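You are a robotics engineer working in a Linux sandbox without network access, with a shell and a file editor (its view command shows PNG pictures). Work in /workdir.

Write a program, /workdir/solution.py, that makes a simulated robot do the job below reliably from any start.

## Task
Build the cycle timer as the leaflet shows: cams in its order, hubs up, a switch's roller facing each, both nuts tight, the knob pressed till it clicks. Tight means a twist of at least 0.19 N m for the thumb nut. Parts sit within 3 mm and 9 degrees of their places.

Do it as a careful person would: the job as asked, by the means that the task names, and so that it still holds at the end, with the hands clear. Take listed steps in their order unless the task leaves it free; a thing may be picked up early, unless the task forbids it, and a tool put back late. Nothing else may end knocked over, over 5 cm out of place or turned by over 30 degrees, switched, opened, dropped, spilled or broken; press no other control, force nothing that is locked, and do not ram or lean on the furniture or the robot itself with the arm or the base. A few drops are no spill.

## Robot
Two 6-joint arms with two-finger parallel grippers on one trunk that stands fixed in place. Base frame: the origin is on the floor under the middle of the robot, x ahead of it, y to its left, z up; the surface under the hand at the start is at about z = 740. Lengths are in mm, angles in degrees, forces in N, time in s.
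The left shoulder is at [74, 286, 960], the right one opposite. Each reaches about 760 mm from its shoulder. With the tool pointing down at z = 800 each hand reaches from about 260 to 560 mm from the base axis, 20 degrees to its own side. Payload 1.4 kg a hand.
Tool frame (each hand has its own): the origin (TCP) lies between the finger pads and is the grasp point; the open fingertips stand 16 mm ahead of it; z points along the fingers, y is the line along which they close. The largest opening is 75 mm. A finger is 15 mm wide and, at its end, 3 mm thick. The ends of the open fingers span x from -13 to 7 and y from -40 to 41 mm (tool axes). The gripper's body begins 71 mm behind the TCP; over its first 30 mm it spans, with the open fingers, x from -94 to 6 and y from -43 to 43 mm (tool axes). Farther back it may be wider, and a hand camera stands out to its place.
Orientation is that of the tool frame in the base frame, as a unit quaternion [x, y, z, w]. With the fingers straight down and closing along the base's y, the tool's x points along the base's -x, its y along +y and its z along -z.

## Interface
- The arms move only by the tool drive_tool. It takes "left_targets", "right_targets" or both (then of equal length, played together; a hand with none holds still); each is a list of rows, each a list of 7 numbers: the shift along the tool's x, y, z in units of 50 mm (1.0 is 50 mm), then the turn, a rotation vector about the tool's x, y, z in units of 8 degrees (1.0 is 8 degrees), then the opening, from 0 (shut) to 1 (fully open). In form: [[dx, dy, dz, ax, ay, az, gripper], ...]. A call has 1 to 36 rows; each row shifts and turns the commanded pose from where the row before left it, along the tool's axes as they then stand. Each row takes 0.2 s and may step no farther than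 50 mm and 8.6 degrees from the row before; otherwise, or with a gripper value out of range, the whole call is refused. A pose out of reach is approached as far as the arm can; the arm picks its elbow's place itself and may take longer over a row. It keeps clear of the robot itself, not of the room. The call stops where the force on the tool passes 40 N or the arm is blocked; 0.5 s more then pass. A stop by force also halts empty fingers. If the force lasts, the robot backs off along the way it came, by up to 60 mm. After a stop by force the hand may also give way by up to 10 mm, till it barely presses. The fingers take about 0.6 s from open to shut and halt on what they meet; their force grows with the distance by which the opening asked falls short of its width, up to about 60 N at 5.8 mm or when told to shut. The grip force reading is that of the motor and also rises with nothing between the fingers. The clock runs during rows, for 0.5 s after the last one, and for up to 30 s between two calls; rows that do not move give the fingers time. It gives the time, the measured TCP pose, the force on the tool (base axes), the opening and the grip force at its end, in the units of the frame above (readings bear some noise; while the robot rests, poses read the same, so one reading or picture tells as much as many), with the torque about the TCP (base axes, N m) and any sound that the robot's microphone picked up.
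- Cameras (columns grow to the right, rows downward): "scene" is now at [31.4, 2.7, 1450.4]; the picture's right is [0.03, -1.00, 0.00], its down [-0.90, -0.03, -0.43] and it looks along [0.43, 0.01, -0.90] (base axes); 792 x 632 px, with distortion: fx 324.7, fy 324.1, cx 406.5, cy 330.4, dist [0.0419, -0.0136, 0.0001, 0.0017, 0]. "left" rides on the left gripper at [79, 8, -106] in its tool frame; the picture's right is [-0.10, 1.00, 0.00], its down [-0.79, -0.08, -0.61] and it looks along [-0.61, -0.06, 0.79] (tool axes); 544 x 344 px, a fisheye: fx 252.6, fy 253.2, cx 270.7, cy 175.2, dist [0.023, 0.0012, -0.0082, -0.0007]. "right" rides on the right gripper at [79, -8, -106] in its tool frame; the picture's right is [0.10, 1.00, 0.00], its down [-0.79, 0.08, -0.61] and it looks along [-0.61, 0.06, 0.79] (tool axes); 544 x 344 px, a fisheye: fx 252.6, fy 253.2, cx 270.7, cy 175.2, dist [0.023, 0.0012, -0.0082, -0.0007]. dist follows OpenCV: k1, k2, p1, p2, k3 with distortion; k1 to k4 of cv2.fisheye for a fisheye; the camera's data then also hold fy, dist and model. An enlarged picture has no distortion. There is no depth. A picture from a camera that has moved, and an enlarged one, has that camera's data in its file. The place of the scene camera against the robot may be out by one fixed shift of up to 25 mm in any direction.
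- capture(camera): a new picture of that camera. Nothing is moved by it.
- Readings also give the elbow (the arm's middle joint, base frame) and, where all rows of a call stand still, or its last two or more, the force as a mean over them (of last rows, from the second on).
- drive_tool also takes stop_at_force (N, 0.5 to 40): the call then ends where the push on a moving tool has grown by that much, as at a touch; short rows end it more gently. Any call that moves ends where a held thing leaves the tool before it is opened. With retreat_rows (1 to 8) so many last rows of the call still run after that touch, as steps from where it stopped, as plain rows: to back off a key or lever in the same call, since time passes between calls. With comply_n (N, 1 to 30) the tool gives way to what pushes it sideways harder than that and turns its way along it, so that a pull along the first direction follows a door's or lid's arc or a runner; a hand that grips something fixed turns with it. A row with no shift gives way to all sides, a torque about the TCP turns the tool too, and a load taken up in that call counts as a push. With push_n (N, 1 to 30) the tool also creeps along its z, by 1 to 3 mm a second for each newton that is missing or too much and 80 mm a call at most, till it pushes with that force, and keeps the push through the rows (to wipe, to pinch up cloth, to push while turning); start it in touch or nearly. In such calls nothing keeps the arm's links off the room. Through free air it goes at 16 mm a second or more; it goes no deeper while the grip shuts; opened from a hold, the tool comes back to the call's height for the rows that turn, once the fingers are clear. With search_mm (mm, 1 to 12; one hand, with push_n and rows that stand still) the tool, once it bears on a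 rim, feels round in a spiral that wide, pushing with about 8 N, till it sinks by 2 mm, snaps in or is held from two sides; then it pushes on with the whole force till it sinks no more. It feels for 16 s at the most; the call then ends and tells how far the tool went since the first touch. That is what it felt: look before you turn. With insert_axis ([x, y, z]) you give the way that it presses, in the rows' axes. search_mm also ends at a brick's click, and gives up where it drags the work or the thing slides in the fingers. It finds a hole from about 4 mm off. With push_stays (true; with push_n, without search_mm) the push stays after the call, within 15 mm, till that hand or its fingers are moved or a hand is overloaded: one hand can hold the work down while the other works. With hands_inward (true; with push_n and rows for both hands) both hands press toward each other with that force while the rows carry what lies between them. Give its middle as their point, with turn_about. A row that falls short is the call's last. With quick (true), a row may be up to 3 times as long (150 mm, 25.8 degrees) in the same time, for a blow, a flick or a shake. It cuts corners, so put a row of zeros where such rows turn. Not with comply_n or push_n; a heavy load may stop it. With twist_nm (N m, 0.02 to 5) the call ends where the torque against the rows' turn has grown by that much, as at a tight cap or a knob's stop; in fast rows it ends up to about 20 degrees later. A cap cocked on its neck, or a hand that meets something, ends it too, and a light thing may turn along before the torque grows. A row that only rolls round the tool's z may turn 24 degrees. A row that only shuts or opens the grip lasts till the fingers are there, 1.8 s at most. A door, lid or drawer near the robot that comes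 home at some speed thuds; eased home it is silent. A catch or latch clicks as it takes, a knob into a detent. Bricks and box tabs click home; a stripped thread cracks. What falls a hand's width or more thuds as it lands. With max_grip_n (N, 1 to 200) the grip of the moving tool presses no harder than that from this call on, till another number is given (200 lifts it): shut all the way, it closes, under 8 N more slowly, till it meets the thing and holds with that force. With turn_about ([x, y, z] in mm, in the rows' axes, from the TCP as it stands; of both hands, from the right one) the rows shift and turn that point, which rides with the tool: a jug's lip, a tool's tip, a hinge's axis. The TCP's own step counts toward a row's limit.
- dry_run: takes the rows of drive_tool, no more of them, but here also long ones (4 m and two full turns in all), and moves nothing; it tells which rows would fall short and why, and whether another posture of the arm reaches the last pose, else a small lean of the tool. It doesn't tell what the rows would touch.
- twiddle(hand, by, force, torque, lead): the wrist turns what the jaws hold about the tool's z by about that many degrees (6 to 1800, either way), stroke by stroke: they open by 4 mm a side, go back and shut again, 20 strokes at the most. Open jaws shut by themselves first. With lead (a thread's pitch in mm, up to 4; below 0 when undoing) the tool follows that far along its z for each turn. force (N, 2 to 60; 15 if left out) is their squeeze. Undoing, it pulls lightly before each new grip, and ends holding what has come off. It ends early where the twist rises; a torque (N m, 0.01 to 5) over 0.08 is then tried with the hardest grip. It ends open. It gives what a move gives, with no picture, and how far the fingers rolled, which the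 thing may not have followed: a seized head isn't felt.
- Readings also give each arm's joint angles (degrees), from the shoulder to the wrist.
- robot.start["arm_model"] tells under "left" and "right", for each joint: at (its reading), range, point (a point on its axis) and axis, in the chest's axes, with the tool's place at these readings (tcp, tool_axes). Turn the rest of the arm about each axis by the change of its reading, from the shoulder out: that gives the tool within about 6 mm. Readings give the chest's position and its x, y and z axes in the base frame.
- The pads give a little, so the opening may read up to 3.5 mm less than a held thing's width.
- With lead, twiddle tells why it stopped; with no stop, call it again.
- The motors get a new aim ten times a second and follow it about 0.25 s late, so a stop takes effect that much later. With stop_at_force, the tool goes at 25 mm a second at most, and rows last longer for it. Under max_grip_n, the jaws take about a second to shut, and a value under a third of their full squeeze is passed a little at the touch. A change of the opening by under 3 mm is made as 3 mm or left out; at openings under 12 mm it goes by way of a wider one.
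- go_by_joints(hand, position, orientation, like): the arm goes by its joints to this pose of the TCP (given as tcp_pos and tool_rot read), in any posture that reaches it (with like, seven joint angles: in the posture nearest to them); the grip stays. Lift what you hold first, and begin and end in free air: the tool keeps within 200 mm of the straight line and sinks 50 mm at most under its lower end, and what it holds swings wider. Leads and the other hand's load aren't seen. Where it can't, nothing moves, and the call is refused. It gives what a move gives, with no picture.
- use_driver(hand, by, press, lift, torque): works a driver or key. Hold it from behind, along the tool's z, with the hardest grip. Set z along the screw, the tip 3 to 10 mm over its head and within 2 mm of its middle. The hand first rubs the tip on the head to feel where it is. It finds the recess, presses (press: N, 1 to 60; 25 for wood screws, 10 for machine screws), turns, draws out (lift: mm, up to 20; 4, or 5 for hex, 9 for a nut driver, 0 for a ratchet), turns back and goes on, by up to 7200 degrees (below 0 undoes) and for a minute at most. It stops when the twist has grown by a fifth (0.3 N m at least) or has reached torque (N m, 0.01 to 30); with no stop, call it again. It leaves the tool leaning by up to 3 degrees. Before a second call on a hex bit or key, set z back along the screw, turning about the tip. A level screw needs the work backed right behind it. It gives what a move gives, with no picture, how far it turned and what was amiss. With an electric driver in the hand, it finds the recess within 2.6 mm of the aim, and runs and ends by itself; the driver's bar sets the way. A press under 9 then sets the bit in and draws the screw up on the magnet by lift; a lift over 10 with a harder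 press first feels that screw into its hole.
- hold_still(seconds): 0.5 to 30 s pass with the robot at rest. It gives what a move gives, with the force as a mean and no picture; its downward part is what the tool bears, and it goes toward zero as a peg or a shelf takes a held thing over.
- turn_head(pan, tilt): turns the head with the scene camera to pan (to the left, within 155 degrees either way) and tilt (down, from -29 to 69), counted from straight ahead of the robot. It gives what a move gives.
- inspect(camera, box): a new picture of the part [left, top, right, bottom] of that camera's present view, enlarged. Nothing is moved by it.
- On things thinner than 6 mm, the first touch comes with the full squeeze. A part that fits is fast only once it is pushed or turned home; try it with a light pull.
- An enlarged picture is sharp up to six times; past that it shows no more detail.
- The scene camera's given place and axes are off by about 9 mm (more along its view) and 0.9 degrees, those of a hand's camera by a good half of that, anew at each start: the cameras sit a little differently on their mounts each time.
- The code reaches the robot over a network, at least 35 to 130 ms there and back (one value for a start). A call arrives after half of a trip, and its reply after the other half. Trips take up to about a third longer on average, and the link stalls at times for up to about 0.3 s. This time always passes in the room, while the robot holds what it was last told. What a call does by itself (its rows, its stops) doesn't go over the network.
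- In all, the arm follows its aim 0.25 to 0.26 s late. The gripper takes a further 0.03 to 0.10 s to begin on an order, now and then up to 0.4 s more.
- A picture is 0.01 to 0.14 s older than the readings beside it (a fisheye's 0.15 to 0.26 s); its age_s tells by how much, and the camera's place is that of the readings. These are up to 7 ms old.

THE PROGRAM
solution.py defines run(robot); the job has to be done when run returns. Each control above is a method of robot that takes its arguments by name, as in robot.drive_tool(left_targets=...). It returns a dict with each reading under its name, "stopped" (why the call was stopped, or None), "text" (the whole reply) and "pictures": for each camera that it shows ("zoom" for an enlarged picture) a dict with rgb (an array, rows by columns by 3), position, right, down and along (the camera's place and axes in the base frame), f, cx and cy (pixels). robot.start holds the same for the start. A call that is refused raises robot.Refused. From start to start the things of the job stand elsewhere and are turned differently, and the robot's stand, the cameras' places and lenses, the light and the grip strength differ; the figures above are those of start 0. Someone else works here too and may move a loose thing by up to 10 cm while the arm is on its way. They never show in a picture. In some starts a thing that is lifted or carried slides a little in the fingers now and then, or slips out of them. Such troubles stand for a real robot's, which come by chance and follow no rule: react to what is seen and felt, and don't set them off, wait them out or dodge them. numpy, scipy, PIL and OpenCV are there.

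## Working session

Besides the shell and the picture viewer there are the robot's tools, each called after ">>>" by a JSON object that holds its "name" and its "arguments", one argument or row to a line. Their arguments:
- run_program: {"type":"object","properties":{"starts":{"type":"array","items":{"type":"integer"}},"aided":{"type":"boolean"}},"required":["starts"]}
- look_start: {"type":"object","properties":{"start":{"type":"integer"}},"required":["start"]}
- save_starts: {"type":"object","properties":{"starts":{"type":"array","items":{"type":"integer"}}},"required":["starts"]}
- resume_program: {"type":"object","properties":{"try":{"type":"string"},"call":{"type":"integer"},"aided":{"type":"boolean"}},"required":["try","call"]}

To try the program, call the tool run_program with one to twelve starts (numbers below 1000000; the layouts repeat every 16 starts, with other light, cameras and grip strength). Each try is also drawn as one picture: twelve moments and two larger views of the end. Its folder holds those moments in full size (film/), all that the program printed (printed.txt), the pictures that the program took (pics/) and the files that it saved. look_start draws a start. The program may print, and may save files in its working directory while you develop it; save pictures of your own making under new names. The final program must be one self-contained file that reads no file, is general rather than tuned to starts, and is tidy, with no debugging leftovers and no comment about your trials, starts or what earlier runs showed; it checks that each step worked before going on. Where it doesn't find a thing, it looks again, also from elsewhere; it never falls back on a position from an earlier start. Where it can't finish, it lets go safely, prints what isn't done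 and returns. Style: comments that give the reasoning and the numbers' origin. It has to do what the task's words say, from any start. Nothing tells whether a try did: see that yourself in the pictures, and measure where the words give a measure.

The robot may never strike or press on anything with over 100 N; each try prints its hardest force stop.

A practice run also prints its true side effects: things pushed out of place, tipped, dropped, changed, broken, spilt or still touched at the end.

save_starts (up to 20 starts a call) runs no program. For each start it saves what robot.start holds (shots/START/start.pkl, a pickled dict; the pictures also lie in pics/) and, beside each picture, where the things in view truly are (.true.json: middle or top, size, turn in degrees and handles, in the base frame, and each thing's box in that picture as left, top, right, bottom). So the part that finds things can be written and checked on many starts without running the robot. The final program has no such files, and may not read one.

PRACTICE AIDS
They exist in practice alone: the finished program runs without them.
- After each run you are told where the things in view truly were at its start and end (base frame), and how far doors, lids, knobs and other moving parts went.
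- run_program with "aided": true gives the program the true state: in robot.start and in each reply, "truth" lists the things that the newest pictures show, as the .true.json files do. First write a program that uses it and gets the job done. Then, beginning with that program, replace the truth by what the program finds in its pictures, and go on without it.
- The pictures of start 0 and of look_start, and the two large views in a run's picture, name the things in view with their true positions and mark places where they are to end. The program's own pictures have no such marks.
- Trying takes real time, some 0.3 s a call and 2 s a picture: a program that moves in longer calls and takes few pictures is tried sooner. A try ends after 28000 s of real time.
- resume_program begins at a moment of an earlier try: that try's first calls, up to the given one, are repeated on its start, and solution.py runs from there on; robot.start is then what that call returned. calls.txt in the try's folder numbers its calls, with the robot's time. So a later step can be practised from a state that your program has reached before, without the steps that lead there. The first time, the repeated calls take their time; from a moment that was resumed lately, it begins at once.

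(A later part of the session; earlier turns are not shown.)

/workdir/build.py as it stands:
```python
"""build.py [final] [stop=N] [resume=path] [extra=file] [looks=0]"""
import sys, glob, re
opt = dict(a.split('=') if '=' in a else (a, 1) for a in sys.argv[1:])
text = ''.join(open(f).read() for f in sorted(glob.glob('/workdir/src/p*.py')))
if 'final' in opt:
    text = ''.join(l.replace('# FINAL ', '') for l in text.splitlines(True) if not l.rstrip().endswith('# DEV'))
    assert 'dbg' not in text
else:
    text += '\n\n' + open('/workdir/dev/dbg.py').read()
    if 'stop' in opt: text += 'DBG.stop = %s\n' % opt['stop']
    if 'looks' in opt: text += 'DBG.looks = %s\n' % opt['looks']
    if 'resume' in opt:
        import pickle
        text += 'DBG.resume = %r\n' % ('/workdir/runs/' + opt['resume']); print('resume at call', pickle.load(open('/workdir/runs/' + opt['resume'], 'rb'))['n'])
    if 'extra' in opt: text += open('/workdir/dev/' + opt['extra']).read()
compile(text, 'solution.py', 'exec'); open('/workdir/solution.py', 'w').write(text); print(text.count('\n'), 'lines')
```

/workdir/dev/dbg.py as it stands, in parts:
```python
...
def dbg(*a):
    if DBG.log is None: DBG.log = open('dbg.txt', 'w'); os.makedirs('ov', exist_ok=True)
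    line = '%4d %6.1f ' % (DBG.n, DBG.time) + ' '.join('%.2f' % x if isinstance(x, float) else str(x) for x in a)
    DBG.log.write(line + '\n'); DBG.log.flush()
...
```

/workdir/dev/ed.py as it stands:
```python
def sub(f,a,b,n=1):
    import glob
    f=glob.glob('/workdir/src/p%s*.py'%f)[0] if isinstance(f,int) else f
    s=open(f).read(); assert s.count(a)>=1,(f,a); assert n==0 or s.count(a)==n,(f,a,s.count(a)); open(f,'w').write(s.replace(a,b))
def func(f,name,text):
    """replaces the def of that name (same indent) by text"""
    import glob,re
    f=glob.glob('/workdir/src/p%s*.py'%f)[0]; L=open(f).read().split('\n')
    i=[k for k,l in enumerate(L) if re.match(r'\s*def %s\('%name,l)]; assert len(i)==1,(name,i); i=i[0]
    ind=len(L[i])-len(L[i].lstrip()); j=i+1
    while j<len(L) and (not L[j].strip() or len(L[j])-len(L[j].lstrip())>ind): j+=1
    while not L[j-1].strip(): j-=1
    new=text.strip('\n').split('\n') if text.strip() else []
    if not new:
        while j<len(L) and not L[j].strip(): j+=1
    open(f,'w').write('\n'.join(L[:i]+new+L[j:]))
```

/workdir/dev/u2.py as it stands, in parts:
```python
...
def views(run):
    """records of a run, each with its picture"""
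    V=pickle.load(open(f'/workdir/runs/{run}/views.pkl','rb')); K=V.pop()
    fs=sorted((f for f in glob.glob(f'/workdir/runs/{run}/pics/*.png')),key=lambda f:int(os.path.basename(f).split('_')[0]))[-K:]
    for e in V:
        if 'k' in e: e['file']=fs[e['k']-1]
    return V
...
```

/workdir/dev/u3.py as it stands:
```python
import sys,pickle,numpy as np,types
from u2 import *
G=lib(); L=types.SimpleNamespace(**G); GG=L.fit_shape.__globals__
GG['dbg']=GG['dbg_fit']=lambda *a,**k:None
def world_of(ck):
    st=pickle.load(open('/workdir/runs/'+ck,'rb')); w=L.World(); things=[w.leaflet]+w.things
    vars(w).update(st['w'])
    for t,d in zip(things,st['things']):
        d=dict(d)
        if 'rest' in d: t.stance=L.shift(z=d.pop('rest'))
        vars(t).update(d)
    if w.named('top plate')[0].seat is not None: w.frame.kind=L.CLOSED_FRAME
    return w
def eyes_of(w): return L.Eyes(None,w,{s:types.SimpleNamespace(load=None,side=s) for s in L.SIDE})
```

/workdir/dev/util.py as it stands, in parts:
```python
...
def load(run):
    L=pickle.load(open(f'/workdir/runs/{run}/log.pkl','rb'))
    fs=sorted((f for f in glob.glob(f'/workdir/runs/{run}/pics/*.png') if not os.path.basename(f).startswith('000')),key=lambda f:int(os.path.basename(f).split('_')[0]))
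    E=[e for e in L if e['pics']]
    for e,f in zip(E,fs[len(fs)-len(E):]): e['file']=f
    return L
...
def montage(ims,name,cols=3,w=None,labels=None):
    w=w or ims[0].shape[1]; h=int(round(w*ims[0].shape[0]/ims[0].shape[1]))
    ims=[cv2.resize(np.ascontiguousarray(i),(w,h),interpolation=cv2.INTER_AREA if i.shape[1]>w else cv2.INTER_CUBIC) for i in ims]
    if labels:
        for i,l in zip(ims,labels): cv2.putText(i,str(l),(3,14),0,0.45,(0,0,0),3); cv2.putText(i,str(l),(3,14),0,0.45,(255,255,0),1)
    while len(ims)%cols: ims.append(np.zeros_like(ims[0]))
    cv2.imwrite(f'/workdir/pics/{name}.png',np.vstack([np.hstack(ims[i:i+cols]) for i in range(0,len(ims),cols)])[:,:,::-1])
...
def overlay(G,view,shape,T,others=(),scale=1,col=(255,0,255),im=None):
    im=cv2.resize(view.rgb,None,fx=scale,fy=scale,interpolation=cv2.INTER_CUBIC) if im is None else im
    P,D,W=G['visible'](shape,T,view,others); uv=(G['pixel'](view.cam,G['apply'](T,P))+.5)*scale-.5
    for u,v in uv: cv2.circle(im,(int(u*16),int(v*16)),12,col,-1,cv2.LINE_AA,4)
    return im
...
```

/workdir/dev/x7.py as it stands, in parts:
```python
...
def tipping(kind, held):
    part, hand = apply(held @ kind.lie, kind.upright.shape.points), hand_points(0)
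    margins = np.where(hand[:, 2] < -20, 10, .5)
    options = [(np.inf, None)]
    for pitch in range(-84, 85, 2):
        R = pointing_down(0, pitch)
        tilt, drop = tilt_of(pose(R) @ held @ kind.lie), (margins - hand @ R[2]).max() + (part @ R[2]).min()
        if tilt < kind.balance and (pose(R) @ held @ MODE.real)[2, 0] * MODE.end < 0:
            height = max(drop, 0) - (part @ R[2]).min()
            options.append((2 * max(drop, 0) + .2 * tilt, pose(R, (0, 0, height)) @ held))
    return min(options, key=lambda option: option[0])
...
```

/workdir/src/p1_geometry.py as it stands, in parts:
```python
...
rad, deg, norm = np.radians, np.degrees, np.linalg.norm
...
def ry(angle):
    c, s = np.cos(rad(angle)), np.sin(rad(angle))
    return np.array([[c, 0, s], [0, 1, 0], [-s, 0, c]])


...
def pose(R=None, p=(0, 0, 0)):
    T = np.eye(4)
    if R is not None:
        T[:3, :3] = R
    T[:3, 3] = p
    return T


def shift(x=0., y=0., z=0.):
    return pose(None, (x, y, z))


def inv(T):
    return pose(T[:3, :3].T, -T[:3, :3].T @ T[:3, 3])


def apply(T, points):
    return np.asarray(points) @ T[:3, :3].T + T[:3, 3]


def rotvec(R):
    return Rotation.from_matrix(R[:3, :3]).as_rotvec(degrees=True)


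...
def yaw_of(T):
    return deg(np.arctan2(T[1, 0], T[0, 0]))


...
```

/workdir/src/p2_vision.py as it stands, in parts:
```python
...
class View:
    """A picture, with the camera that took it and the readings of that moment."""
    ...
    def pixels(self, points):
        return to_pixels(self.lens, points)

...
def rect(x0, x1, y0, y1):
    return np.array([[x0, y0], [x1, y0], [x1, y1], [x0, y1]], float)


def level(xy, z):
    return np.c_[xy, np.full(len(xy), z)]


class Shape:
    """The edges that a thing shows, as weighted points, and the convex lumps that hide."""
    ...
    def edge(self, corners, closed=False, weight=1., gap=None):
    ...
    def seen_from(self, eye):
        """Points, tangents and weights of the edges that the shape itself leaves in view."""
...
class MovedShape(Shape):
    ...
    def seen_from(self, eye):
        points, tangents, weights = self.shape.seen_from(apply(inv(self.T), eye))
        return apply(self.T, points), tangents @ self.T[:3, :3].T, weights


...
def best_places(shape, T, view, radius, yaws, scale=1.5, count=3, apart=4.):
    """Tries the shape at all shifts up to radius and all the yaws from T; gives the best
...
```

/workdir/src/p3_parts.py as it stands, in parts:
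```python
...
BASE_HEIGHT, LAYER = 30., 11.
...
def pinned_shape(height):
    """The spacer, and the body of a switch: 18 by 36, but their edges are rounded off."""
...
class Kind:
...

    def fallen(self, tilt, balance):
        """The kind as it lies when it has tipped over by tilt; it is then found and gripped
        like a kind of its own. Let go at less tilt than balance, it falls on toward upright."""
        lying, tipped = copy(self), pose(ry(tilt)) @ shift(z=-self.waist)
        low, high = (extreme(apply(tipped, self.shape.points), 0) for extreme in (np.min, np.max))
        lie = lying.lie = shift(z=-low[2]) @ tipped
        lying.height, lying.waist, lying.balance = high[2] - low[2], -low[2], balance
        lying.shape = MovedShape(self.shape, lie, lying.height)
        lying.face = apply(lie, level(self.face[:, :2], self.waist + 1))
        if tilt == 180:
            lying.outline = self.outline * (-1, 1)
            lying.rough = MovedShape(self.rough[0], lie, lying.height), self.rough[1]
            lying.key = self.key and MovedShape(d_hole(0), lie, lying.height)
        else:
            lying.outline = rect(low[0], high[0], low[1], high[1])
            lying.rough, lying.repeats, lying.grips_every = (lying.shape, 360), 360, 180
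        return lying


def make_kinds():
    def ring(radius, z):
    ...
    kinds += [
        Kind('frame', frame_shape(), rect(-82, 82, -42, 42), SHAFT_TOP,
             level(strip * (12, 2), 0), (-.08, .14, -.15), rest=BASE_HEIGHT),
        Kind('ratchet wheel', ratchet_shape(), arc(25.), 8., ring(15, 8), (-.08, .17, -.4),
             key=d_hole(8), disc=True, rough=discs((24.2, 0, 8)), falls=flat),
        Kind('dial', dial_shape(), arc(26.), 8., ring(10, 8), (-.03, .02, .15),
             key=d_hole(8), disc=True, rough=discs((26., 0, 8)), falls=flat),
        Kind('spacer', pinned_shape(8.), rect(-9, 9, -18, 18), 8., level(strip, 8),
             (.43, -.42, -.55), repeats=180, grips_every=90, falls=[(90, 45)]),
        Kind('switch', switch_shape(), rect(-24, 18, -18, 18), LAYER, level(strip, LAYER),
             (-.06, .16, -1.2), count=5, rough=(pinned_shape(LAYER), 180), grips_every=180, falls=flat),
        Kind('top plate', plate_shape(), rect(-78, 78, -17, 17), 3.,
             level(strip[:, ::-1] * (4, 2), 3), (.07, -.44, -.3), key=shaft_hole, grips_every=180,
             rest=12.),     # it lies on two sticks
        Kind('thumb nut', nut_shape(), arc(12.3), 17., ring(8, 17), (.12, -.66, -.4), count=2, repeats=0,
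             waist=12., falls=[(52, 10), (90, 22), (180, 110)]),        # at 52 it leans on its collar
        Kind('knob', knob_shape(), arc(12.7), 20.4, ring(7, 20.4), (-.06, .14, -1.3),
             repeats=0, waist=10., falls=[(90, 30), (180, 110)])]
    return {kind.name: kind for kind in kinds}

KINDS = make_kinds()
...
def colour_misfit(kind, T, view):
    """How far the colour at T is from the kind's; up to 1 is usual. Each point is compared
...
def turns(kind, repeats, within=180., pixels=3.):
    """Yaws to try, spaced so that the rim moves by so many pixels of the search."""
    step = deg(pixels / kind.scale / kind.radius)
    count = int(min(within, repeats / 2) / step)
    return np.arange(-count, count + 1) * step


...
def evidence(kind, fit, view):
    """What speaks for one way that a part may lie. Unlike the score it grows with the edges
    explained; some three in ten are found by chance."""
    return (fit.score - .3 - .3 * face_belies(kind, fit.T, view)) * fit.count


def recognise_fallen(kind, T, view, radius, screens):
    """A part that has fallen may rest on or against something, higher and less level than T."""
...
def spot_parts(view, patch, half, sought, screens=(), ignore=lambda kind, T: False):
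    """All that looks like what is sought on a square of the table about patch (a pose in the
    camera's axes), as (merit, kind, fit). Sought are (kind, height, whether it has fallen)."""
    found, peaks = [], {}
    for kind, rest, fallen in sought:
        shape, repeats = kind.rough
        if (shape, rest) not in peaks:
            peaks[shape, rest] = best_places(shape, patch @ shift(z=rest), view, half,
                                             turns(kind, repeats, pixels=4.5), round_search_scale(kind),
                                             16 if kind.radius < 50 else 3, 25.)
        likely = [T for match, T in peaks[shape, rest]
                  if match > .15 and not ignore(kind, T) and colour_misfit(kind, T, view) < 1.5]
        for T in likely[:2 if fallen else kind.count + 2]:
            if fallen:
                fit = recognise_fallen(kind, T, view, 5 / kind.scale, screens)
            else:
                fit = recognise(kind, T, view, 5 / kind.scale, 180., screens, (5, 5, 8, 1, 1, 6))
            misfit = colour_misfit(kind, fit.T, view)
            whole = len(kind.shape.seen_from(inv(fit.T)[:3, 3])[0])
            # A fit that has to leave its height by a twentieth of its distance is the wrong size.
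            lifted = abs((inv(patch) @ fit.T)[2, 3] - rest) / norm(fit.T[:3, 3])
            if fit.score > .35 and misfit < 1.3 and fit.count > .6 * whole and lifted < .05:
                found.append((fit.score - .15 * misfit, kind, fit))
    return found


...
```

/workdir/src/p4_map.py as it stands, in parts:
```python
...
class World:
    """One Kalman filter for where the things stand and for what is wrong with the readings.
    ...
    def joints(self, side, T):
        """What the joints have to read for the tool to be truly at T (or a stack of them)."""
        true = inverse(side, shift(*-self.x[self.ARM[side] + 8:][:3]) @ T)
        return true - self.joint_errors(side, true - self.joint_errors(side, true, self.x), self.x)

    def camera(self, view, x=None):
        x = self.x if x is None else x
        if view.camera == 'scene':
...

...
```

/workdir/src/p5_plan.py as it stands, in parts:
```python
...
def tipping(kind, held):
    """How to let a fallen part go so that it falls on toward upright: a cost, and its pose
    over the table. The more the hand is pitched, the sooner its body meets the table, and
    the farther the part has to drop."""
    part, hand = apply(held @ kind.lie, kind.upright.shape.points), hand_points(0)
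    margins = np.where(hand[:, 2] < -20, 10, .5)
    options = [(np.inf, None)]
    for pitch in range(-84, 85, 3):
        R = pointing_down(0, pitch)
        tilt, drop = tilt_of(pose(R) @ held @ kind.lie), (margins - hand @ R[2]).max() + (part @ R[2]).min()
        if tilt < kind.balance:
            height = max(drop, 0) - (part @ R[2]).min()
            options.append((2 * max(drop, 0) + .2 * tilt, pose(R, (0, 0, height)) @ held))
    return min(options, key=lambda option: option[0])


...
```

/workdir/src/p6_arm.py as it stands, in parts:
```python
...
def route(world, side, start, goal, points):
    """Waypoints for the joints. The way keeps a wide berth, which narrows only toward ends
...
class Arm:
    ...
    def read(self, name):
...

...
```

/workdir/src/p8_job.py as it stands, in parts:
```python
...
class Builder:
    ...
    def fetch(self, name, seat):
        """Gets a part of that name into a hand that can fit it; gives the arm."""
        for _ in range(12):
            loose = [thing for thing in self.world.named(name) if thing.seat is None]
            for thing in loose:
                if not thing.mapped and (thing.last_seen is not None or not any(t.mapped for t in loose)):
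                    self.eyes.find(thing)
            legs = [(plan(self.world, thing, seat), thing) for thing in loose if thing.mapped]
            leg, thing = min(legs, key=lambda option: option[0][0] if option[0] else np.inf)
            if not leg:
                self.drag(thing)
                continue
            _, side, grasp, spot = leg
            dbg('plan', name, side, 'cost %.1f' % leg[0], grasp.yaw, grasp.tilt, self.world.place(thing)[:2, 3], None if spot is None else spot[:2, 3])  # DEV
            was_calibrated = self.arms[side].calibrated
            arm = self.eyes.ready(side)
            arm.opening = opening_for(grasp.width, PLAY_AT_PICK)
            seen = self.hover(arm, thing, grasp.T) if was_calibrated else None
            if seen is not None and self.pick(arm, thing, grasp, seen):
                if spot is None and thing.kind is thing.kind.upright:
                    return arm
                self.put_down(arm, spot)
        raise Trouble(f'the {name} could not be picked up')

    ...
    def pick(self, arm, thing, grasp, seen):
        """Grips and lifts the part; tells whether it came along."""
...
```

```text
truly, at the end (base frame, mm): timer frame middle [415.0, 206.0, 799.0], turned -177.0 degrees; ratchet wheel middle [223.0, 223.0, 744.0], turned -35.0 degrees; switch spacer middle [206.0, -117.0, 744.0], turned -147.0 degrees; blue cam middle [367.0, 397.0, 745.0], turned -34.0 degrees; micro switch middle [370.0, -155.0, 745.0], turned -148.0 degrees; green cam middle [450.0, 62.0, 745.0], turned -27.0 degrees; micro switch middle [248.0, 4.0, 745.0], turned -1.0 degrees; yellow cam middle [251.0, 309.0, 745.0], turned -75.0 degrees; micro switch middle [344.0, 93.0, 745.0], turned -82.0 degrees; red cam middle [398.0, 302.0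, 745.0], turned 165.0 degrees; micro switch middle [329.0, -40.0, 745.0], turned -161.0 degrees; white cam middle [273.0, 125.0, 745.0], turned -125.0 degrees; micro switch middle [299.0, 2.0, 745.0], turned 99.0 degrees; top plate middle [463.0, -63.0, 753.0], turned -95.0 degrees; cycle dial middle [424.0, 492.0, 744.0], turned -104.0 degrees; thumb nut middle [188.0, 43.0, 748.0], turned -4.0 degrees
steps left 17 sim 149 real 343 cpu 34
Traceback (most recent call last):
  File "solution.py", line 2680, in run
    builder.build()
    ~~~~~~~~~~~~~^^
  File "solution.py", line 2805, in build
    was = tilt_of(thing.kind.lie); upset(self, thing, seat, balance); spot = thing.last_seen
                                   ~~~~~^^^^^^^^^^^^^^^^^^^^^^^^^^^^
  File "solution.py", line 2787, in upset
    try: self.fetch(thing.name, seat)
         ~~~~~~~~~~^^^^^^^^^^^^^^^^^^
  File "solution.py", line 2372, in fetch
    self.drag(thing)
    ~~~~~~~~~^^^^^^^
  File "solution.py", line 2434, in drag
    seen = self.hover(arm, thing, touch)
  File "solution.py", line 2390, in hover
    seen = (self.eyes.measure_fallen if thing.has_fallen else self.eyes.measure)(arm, thing)
  File "solution.py", line 2758, in measure_fallen
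    at = self.world.place(thing)[:2, 3]; seen = _mf(self, arm, thing)
                                                ~~~^^^^^^^^^^^^^^^^^^
  File "solution.py", line 2151, in measure_fallen
    fit = recognise_fallen(kind, expected, view, 18., screens)
  File "solution.py", line 872, in recognise_fallen
    if kind.repeats and not kind.upright.repeats:       # a round part on its side: which end is which?
                            ^^^^^^^^^^^^^^^^^^^^
AttributeError: 'types.SimpleNamespace' object has no attribute 'repeats'

start 15: the program crashed; ended at 128 s after 65 calls; force stops 0; side effects: none; picture: runs/028_start15/film.png
truly, at the start (base frame, mm): timer frame middle [454.0, 166.0, 799.0], turned -99.0 degrees; ratchet wheel middle [278.0, 254.0, 744.0], turned -42.0 degrees; switch spacer middle [344.0, 43.0, 744.0], turned -43.0 degrees; blue cam middle [583.0, 267.0, 745.0], turned 75.0 degrees; micro switch middle [351.0, -160.0, 745.0], turned 57.0 degrees; green cam middle [544.0, 69.0, 745.0], turned -91.0 degrees; micro switch middle [273.0, -19.0, 745.0], turned -94.0 degrees; yellow cam middle [491.0, 334.0, 745.0], turned -100.0 degrees; micro switch middle [353.0, -89.0, 745.0], turned -79.0 degrees; red cam middle [313.0, 129.0, 745.0], turned 171.0 degrees; micro switch middle [237.0, 51.0, 745.0], turned -85.0 degrees; white cam middle [573.0, 434.0, 745.0], turned -103.0 degrees; micro switch middle [562.0, -189.0, 745.0], turned 123.0 degrees; top plate middle [494.0, -70.0, 753.0], turned -96.0 degrees; cycle dial middle [503.0, 440.0, 744.0], turned -103.0 degrees; thumb nut middle [439.0, 358.0, 748.0], turned -127.0 degrees
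truly, at the end (base frame, mm): timer frame middle [454.0, 166.0, 799.0], turned -99.0 degrees; ratchet wheel middle [278.0, 254.0, 744.0], turned -42.0 degrees; switch spacer middle [344.0, 43.0, 744.0], turned -42.0 degrees; blue cam middle [583.0, 267.0, 745.0], turned 75.0 degrees; micro switch middle [401.0, -16.0, 745.0], turned -59.0 degrees; green cam middle [544.0, 69.0, 745.0], turned -91.0 degrees; micro switch middle [273.0, -19.0, 745.0], turned -94.0 degrees; yellow cam middle [491.0, 334.0, 745.0], turned -100.0 degrees; micro switch middle [353.0, -89.0, 745.0], turned -79.0 degrees; red cam middle [313.0, 129.0, 745.0], turned 171.0 degrees; micro switch middle [237.0, 51.0, 745.0], turned -85.0 degrees; white cam middle [573.0, 434.0, 745.0], turned -103.0 degrees; micro switch middle [562.0, -189.0, 745.0], turned 123.0 degrees; top plate middle [494.0, -70.0, 753.0], turned -96.0 degrees; cycle dial middle [503.0, 440.0, 744.0], turned -103.0 degrees; thumb nut middle [439.0, 358.0, 748.0], turned -127.0 degrees
steps left 17 sim 128 real 304 cpu 33
Traceback (most recent call last):
  File "solution.py", line 2680, in run
    builder.build()
    ~~~~~~~~~~~~~^^
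  File "solution.py", line 2805, in build
    was = tilt_of(thing.kind.lie); upset(self, thing, seat, balance); spot = thing.last_seen
                                   ~~~~~^^^^^^^^^^^^^^^^^^^^^^^^^^^^
  File "solution.py", line 2787, in upset
    try: self.fetch(thing.name, seat)
         ~~~~~~~~~~^^^^^^^^^^^^^^^^^^
  File "solution.py", line 2379, in fetch
    seen = self.hover(arm, thing, grasp.T) if was_calibrated else None
           ~~~~~~~~~~^^^^^^^^^^^^^^^^^^^^^
  File "solution.py", line 2390, in hover
    seen = (self.eyes.measure_fallen if thing.has_fallen else self.eyes.measure)(arm, thing)
  File "solution.py", line 2758, in measure_fallen
    at = self.world.place(thing)[:2, 3]; seen = _mf(self, arm, thing)
                                                ~~~^^^^^^^^^^^^^^^^^^
  File "solution.py", line 2151, in measure_fallen
    fit = recognise_fallen(kind, expected, view, 18., screens)
  File "solution.py", line 872, in recognise_fallen
    if kind.repeats and not kind.upright.repeats:       # a round part on its side: which end is which?
                            ^^^^^^^^^^^^^^^^^^^^
AttributeError: 'types.SimpleNamespace' object has no attribute 'repeats'
```

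```bash
cd /workdir
grep -H -E "FLIP|TROUBLE|STOPPED" runs/028_*/dbg.txt | sed 's/runs.028_//; s/dbg.txt//' | cut -c1-200
```

```text
start0/:  77  153.5 FLIP (-1, 78) height 56 truth 0 180 judged 0 180 moved 32
start1/:  57  111.0 FLIP (-1, 60) height 89 truth 0 0 judged 0 0 moved 73
start10/:  57  109.3 FLIP (-1, 60) height 89 truth 0 0 judged 0 0 moved 66
start13/:  70  123.6 FLIP (1, 69) height 72 truth 0 0 judged 0 0 moved 89
start15/:  43   88.0 FLIP (1, 83) height 44 truth 0 180 judged 0 180 moved 24
start3/:  77  146.6 FLIP (1, 78) height 58 truth 0 None judged 0 180 moved 44
start4/:  43   86.8 FLIP (1, 83) height 40 truth 0 180 judged 0 180 moved 20
start5/:  72  147.3 FLIP (1, 60) LOST [([366.0, 47.0, 745.0], 0), ([501.0, -235.0, 745.0], 0), ([425.0, 360.0, 758.0], 90), ([260.0, -127.0, 745.0], 0), ([310.0, -55.0, 745.0], 0)] [470.04 298.33 826.
start6/:  57  102.4 FLIP (1, 60) height 89 truth 0 None judged 0 180 moved 65
start7/:  43   91.1 FLIP (-1, 69) height 75 truth 0 0 judged 0 0 moved 66
start8/: 102  221.3 FLIP (-1, 60) height 89 truth 0 180 judged 0 180 moved 63
start9/:  60  122.7 FLIP (1, 74) height 66 truth 0 160 judged 0 0 moved 119
```

```bash
cd /workdir/dev; python3 - <<'E'
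from ed import *
sub(3,'''    def fallen(self, tilt, balance):
        """The kind as it lies when it has tipped over by tilt; it is then found and gripped
        like a kind of its own. Let go at less tilt than balance, it falls on toward upright."""
        lying, tipped = copy(self), pose(ry(tilt)) @ shift(z=-self.waist)''','''    def fallen(self, tilt, balance, about=ry):
        """The kind as it lies when it has tipped over by tilt; it is then found and gripped
        like a kind of its own. Let go at less tilt than balance, it falls on toward upright;
        with a balance of 0 it is not gripped but pulled over."""
        lying, tipped = copy(self), pose(about(tilt)) @ shift(z=-self.waist)''')
sub(3,"grips_every=90, falls=[(90, 45)]),","grips_every=90, falls=[(90, 0, rx), (90, 45)]),")
sub(3,"rough=(pinned_shape(LAYER), 180), grips_every=180, falls=flat),","rough=(pinned_shape(LAYER), 180), grips_every=180,\n             falls=[(90, 0, rx), (-90, 0, rx), (180, 79)]),     # from a higher drop it bounces on over")
sub(5,"for pitch in range(-84, 85, 3):","for pitch in range(-84, 85, 2):")
E
cd ..; python3 build.py looks=0; cd dev; grep -n "def views" -A14 u2.py; grep -n "def view_of" -A8 u2.py; cat t56.py | head -30; ls ../runs/028_start5/pics | tail -3; tail -8 ../runs/028_start5/dbg.txt | cut -c1-200
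```

```text
2750 lines
16:def views(run):
17-    """records of a run, each with its picture"""
18-    V=pickle.load(open(f'/workdir/runs/{run}/views.pkl','rb')); K=V.pop()
19-    fs=sorted((f for f in glob.glob(f'/workdir/runs/{run}/pics/*.png')),key=lambda f:int(os.path.basename(f).split('_')[0]))[-K:]
20-    for e in V:
21-        if 'k' in e: e['file']=fs[e['k']-1]
22-    return V
23-def view_of(G,e): return G['View']({**e['lens'],'rgb':cv2.imread(e['file'])[:,:,::-1].copy()},e['camera'],e['q'],e['width'])
23:def view_of(G,e): return G['View']({**e['lens'],'rgb':cv2.imread(e['file'])[:,:,::-1].copy()},e['camera'],e['q'],e['width'])
from u3 import *
import re
from multiprocessing import Pool
def job(a):
    run,n,name,e,d,truth=a
    v=view_of(G,e); exp=e['T']@L.inv(L.twist(d)); out=[]; fits=[]
    scr=[]
    for k in L.KINDS[name].lies:
        f=L.recognise_fallen(k,exp,v,18.,scr); fits.append((f,k))
        if k.grips_every==180 and k.repeats==360 and name in('knob','thumb nut'):
            fits.append((L.fit_shape(k.shape,f.T@L.pose(L.rz(180)),v,scr,(5,5,8,1.5,1.5,6),2.5),k))
    f,k=max(fits,key=lambda a:(a[0].score-.3-.3*L.face_belies(a[1],a[0].T,v))*a[0].count)
    im=overlay(G,v,k.shape,f.T); c=v.pixels(L.apply(f.T,(0,0,9))); r=int(v.f/np.linalg.norm(f.T[:3,3])*(k.radius+9))
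    im=cv2.resize((255*(cv2.getRectSubPix(im,(2*r,2*r),tuple(map(float,c)))/255.)**.6).astype(np.uint8),(200,200),interpolation=cv2.INTER_AREA)
    return '%s/%d %-13s T%-4s -> %3.0f | '%(run.split('start')[1],n,name,truth,L.tilt_of(k.lie))+'  '.join('%.0f: %.2f %3.0f%s'%(L.tilt_of(k.lie),f.score,(f.score-.3)*f.count,'B' if L.face_belies(k,f.T,v) else ' ') for f,k in fits), im
jobs=[]
for run in sorted(glob.glob('/workdir/runs/'+sys.argv[1]+'*')):
    run=os.path.basename(run); txt=open('/workdir/runs/%s/dbg.txt'%run).read().split('\n')
    V=[e for e in views(run) if e['name'].startswith('fallen ')]; last=None; same=0
    for n in sorted({e['n'] for e in V}):
        e=[e for e in V if e['n']==n][0]; name=e['name'][7:].rsplit(' ',1)[0]
        same = same+1 if last is not None and n-last<=5 else 0; last=n
        if same>1 or not re.search(sys.argv[2],name): continue
        ls=[l for l in txt if l.split()[:1]==[str(n)]]
        d=np.array(re.search(r'\[(.*)\]',[l for l in ls if 'fit fallen' in l][0]).group(1).split(),float)
        t=re.search(r'TRUTH.*\], (\d+)\)',' '.join(ls)); jobs.append((run,n,name,e,d,t.group(1) if t else '?'))
jobs.sort(key=lambda j:j[2])
R=Pool(2).map(job,jobs)
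for r,_ in R: print(r)
montage([i for _,i in R][:56],'a',8,175,[r.split()[0]+' '+r.split('->')[1].split()[0] for r,_ in R][:56])
081_zoom.png
091_zoom.json
091_zoom.png
  65  127.1 route (0, 2, 13, 7) 0.00
  70  142.4 route (0, 5, 8, 8) 0.00
  72  147.3 FLIP (1, 60) LOST [([366.0, 47.0, 745.0], 0), ([501.0, -235.0, 745.0], 0), ([425.0, 360.0, 758.0], 90), ([260.0, -127.0, 745.0], 0), ([310.0, -55.0, 745.0], 0)] [470.04 298.33 826.8 ]
  72  147.3 LEAVING NoneType: None

  73  150.1 route (0, 0, 3, 3) 0.00
  74  153.6 END steps left 0 real 346 cpu 34 
  74  153.6 state [-0.17 -0.85  0.31 -3.05 -0.61  1.13  0.95 -0.31 -4.74  2.4  -0.38] [-0.47  1.08 -1.09  1.18 -0.5   1.14  0.08  0.12  2.9  -0.25  0.91] [ 11.14  -9.44  18.27   0.11   0.72   1.07 736
```

```bash
cd /workdir/dev; cat > t61.py <<'E'
from u3 import *
import json,time
globals().update(G)
run='028_start5'; w=world_of(run+'/ck00.pkl'); txt=open('/workdir/runs/%s/dbg.txt'%run).read()
import re
st=[l for l in txt.split('\n') if ' state ' in l][0]; x=np.array(re.findall(r'-?\d+\.\d*',st.split('state')[1]),float); w.x[:29]=x
d=json.load(open('/workdir/runs/%s/pics/091_zoom.json'%run)); d['rgb']=cv2.imread('/workdir/runs/%s/pics/091_zoom.png'%run)[:,:,::-1].copy()
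j=np.load('/workdir/runs/%s/joints.npy'%run); r=[r for r in j if r[0]==71][0]; side='left' if r[1]>0 else 'right'
V=views(run); w.mounts[side]=inv([e for e in V if e['name']=='fingers' and e['camera']==side][0]['T'])
v=View(d,side,r[2:8],75.); cam=w.camera(v); t0=time.time()
F=spot_parts(v,inv(cam)@shift(470,298,w.table),130.,[(k,0.,True) for k in KINDS['switch'].lies]); print(time.time()-t0)
ims=[]
for m,k,f in F:
    print('%.2f'%m,rotvec(k.lie).round(),(cam@f.T)[:3,3].round(),'ev %.0f'%evidence(k,f,v)); im=overlay(G,v,k.shape,f.T); c=v.pixels(apply(f.T,(0,0,9))); ims.append(cv2.resize(cv2.getRectSubPix(im,(130,130),tuple(map(float,c))),(390,390)))
montage(ims,'a',4,300)
E
python3 t61.py; python3 t56.py 026 'switch|spacer' | cut -c1-120; python3 t61.py >/dev/null
```

```text
2.4571893215179443
0.25 [0. 0. 0.] [538. 291. 752.] ev 17
0.31 [90.  0.  0.] [476. 291. 737.] ev 32
0.24 [  0. 180.   0.] [549. 289. 738.] ev 21
0/64 spacer        T0    ->   0 | 0: 0.76  81   90: 0.13 -28   90: 0.31   1 
2/63 spacer        T0    ->   0 | 0: 0.76  81   90: 0.43  25   90: 0.30   1 
6/46 spacer        T0    ->   0 | 0: 0.82  92   90: 0.11 -38   90: 0.44  25 
13/208 switch        T?    ->   0 | 0: 0.67 100   90: 0.15 -34   90: 0.16 -31   180: 0.59  74 
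6/176 switch        T?    ->   0 | 0: 0.75 118   90: 0.16 -25   90: 0.16 -34   180: 0.56  65 
```

View /workdir/pics/a.png

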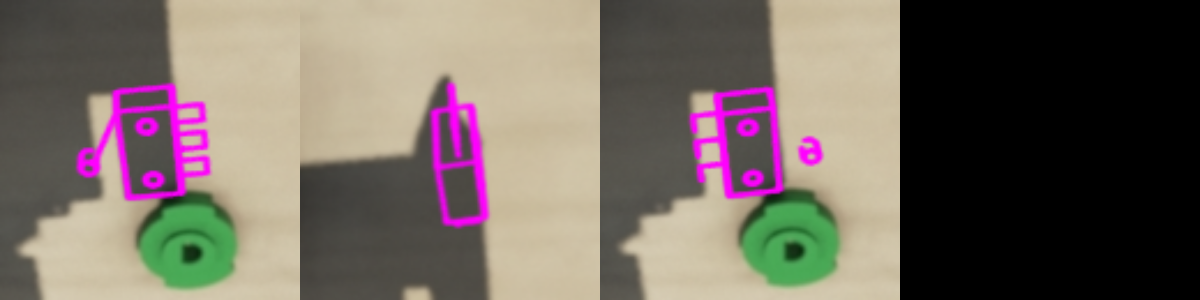

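```bash
cd /workdir/dev; cat >> t61.py <<'E'
ims=[]
for k in KINDS['switch'].lies[1:3]:
    f=recognise_fallen(k,inv(cam)@shift(425,360,w.table),v,20.,())
    print('%.2f'%f.score,f.count,len(k.shape.seen_from(inv(f.T)[:3,3])[0]),colour_misfit(k,f.T,v),(cam@f.T)[:3,3].round()); im=overlay(G,v,k.shape,f.T); c=v.pixels(apply(f.T,(0,0,18))); ims.append(cv2.resize(cv2.getRectSubPix(im,(130,130),tuple(map(float,c))),(390,390)))
    print([(round(m,2),(cam@T)[:2,3].round().tolist(),round(colour_misfit(k,T,v),1)) for m,T in best_places(k.shape,inv(cam)@shift(470,298,w.table),v,130.,turns(k,360,pixels=4.5),1.,16,25.)][:8])
ims.append(cv2.resize(cv2.getRectSubPix(v.rgb,(130,130),tuple(map(float,c))),(390,390))); ims.append(v.rgb)
montage(ims,'a',4,300)
E
python3 t61.py | tail -4 | sed 's/np.float[0-9]*//g'; sed -n '/^class MovedShape/,/^def /p' ../src/p2_vision.py
```

```text
0.43 251 250 0.7147440095585149 [430. 365. 735.]
[(0.67, [457.0, 242.0], (2.9)), (0.64, [539.0, 274.0], (2.9)), (0.62, [481.0, 227.0], (1.9)), (0.6, [595.0, 366.0], (1.7)), (0.59, [553.0, 359.0], (1.7)), (0.57, [496.0, 307.0], (2.3)), (0.57, [522.0, 307.0], (2.3)), (0.56, [340.0, 249.0], (0.6))]
0.59 268 268 0.298886787196568 [434. 361. 734.]
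[(0.69, [476.0, 243.0], (1.7)), (0.63, [451.0, 244.0], (2.8)), (0.58, [539.0, 282.0], (2.3)), (0.57, [343.0, 250.0], (0.7)), (0.57, [501.0, 241.0], (1.0)), (0.56, [597.0, 241.0], (1.6)), (0.56, [548.0, 357.0], (1.7)), (0.55, [376.0, 260.0], (1.7))]
class MovedShape(Shape):
    """A shape as it stands at the pose T."""

    def __init__(self, shape, T, top):
        super().__init__(top)
        self.shape, self.T = shape, T

    def hides(self, points, eye, grow=-.12):
        return self.shape.hides(apply(inv(self.T), points), apply(inv(self.T), eye), grow)

    def seen_from(self, eye):
        points, tangents, weights = self.shape.seen_from(apply(inv(self.T), eye))
        return apply(self.T, points), tangents @ self.T[:3, :3].T, weights


def visible_edges(shape, T, view, screens=()):
```

View /workdir/pics/a.png

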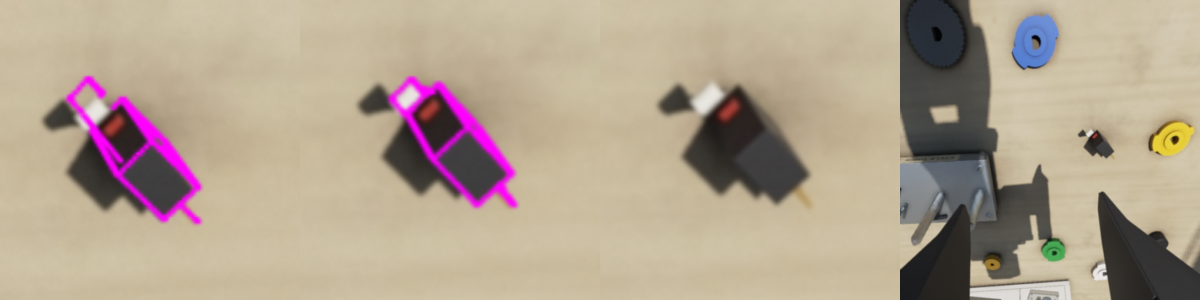

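```bash
cd /workdir/dev; sed -n '/^def best_places/,/^def [a-z_]*(/p' ../src/p2_vision.py; cat >> t61.py <<'E'
for k in KINDS['switch'].lies[1:3]:
    P=best_places(k.shape,inv(cam)@shift(470,298,w.table),v,130.,turns(k,360,pixels=4.5),1.,60,25.)
    print('RANK',[(i,round(float(m),2),round(yaw_of(cam@T)),round(float(colour_misfit(k,T,v)),1)) for i,(m,T) in enumerate(P) if norm((cam@T)[:2,3]-(432,362))<25], [round(float(colour_misfit(k,T,v)),1) for m,T in P[:30]])
E
python3 t61.py | grep RANK
```

```text
def best_places(shape, T, view, radius, yaws, scale=1.5, count=3, apart=4.):
    """Tries the shape at all shifts up to radius and all the yaws from T; gives the best
    few as (score, pose), no two of them nearer than apart and turned alike."""
    eye = inv(T)[:3, 3]
    stencils = [shape.stencil(eye, yaw, scale) for yaw in yaws]
    reach, rim = int(radius * scale), max(map(len, stencils)) // 2
    field = edge_field(*view.from_above(T, shape.top, (reach + rim + .5) / scale, scale))
    peaks = []
    for yaw, stencil in zip(yaws, stencils):
        cut = slice(rim - len(stencil) // 2, len(field) - rim + len(stencil) // 2)
        scores = cv2.matchTemplate(field[cut, cut], stencil, cv2.TM_CCORR)
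        for _ in range(count if apart > 10 else 1):
            _, score, _, spot = cv2.minMaxLoc(scores)
            peaks.append((score, (spot[0] - reach) / scale, (spot[1] - reach) / scale, yaw))
            cv2.circle(scores, spot, int(apart * scale), -1, -1)
    kept = []
    for score, x, y, yaw in sorted(peaks, reverse=True):
        if len(kept) < count and all(np.hypot(x - k[1], y - k[2]) > apart or
                                     (apart <= 10 and abs(wrap(yaw - k[3])) > 15) for k in kept):
            kept.append((score, x, y, yaw))
    return [(score, T @ pose(rz(yaw), (x, y, 0))) for score, x, y, yaw in kept]


RANK [(28, 0.32, -155, 0.3)] [2.9, 2.9, 1.9, 1.7, 1.7, 2.3, 2.3, 0.6, 2.2, 1.7, 1.7, 2.2, 1.6, 0.6, 4.7, 1.7, 1.3, 1.1, 1.7, 2.9, 1.7, 2.1, 1.7, 1.7, 2.8, 1.7, 1.7, 0.2, 0.3, 1.7]
RANK [(30, 0.28, 43, 0.3)] [1.7, 2.8, 2.3, 0.7, 1.0, 1.6, 1.7, 1.7, 1.2, 0.6, 1.7, 1.7, 2.1, 1.5, 1.7, 1.7, 2.3, 1.7, 3.3, 1.8, 1.5, 3.1, 1.7, 1.7, 1.9, 2.4, 2.2, 1.8, 1.5, 1.7]
```

```bash
cd /workdir/dev; python3 - <<'E'
from ed import *
sub(3,'''            lying.rough, lying.repeats, lying.grips_every = (lying.shape, 360), 360, 180
''','''            lying.rough, lying.repeats, lying.grips_every = (lying.shape, 360), 360, 180
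        if about is rx:     # on its end it is so tall that only its top looks alike from all sides
            lying.rough = Shape(lying.height), 180
            lying.rough[0].edge(level(rect(-9, 9, low[1], high[1]), lying.height), True)
''')
sub(3,"16 if kind.radius < 50 else 3, 25.)","(16 if kind.radius < 50 else 3) * (1 + fallen), 25.)")
sub(3,"for T in likely[:2 if fallen else kind.count + 2]:","for T in likely[:3 if fallen else kind.count + 2]:")
E
cd ..; python3 build.py looks=0; cd dev; sed -i 's/P=best_places(k.shape,/P=best_places(k.rough[0],/' t61.py; python3 t61.py | sed 's/np.float[0-9]*//g' | cut -c1-200
```

```text
2753 lines
3.312596082687378
0.25 [0. 0. 0.] [538. 291. 752.] ev 17
0.38 [90.  0.  0.] [430. 364. 736.] ev 41
0.55 [-90.  -0.  -0.] [435. 361. 734.] ev 79
0.24 [  0. 180.   0.] [549. 289. 738.] ev 21
0.43 251 250 0.7147440095585149 [430. 365. 735.]
[(0.67, [457.0, 242.0], (2.9)), (0.64, [539.0, 274.0], (2.9)), (0.62, [481.0, 227.0], (1.9)), (0.6, [595.0, 366.0], (1.7)), (0.59, [553.0, 359.0], (1.7)), (0.57, [496.0, 307.0], (2.3)), (0.57, [522.0,
0.59 268 268 0.298886787196568 [434. 361. 734.]
[(0.69, [476.0, 243.0], (1.7)), (0.63, [451.0, 244.0], (2.8)), (0.58, [539.0, 282.0], (2.3)), (0.57, [343.0, 250.0], (0.7)), (0.57, [501.0, 241.0], (1.0)), (0.56, [597.0, 241.0], (1.6)), (0.56, [548.0
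RANK [(1, 0.62, 43, 0.7)] [2.9, 0.7, 1.6, 2.1, 1.1, 2.3, 1.7, 1.0, 1.7, 1.8, 0.4, 1.6, 3.1, 1.3, 2.3, 0.6, 1.8, 1.8, 0.7, 1.6, 2.0, 1.7, 1.7, 1.7, 2.2, 1.3, 1.6, 1.1, 1.2, 2.2]
RANK [(1, 0.61, -138, 0.3)] [2.9, 0.3, 1.7, 1.8, 1.8, 1.9, 1.7, 0.9, 1.7, 1.7, 0.5, 1.0, 3.1, 1.9, 2.4, 1.3, 1.7, 0.6, 2.2, 0.2, 1.7, 2.1, 1.7, 1.5, 2.3, 1.4, 1.1, 2.3, 0.6, 1.8]
```

```bash
cd /workdir/dev; python3 - <<'E'
from ed import *
sub(8,'''            if seen is not None and self.pick(arm, thing, grasp, seen):
                if spot is None and thing.kind is thing.kind.upright:
''','''            # One that fell onto something is laid flat first, where it is better seen which way up it is.
            lies_well = thing.kind is thing.kind.upright and not (thing.has_fallen and thing.rest)
            if seen is not None and self.pick(arm, thing, grasp, seen):
                if spot is None and lies_well:
''')
E
cd ..; python3 build.py looks=0
```

```text
2755 lines
```

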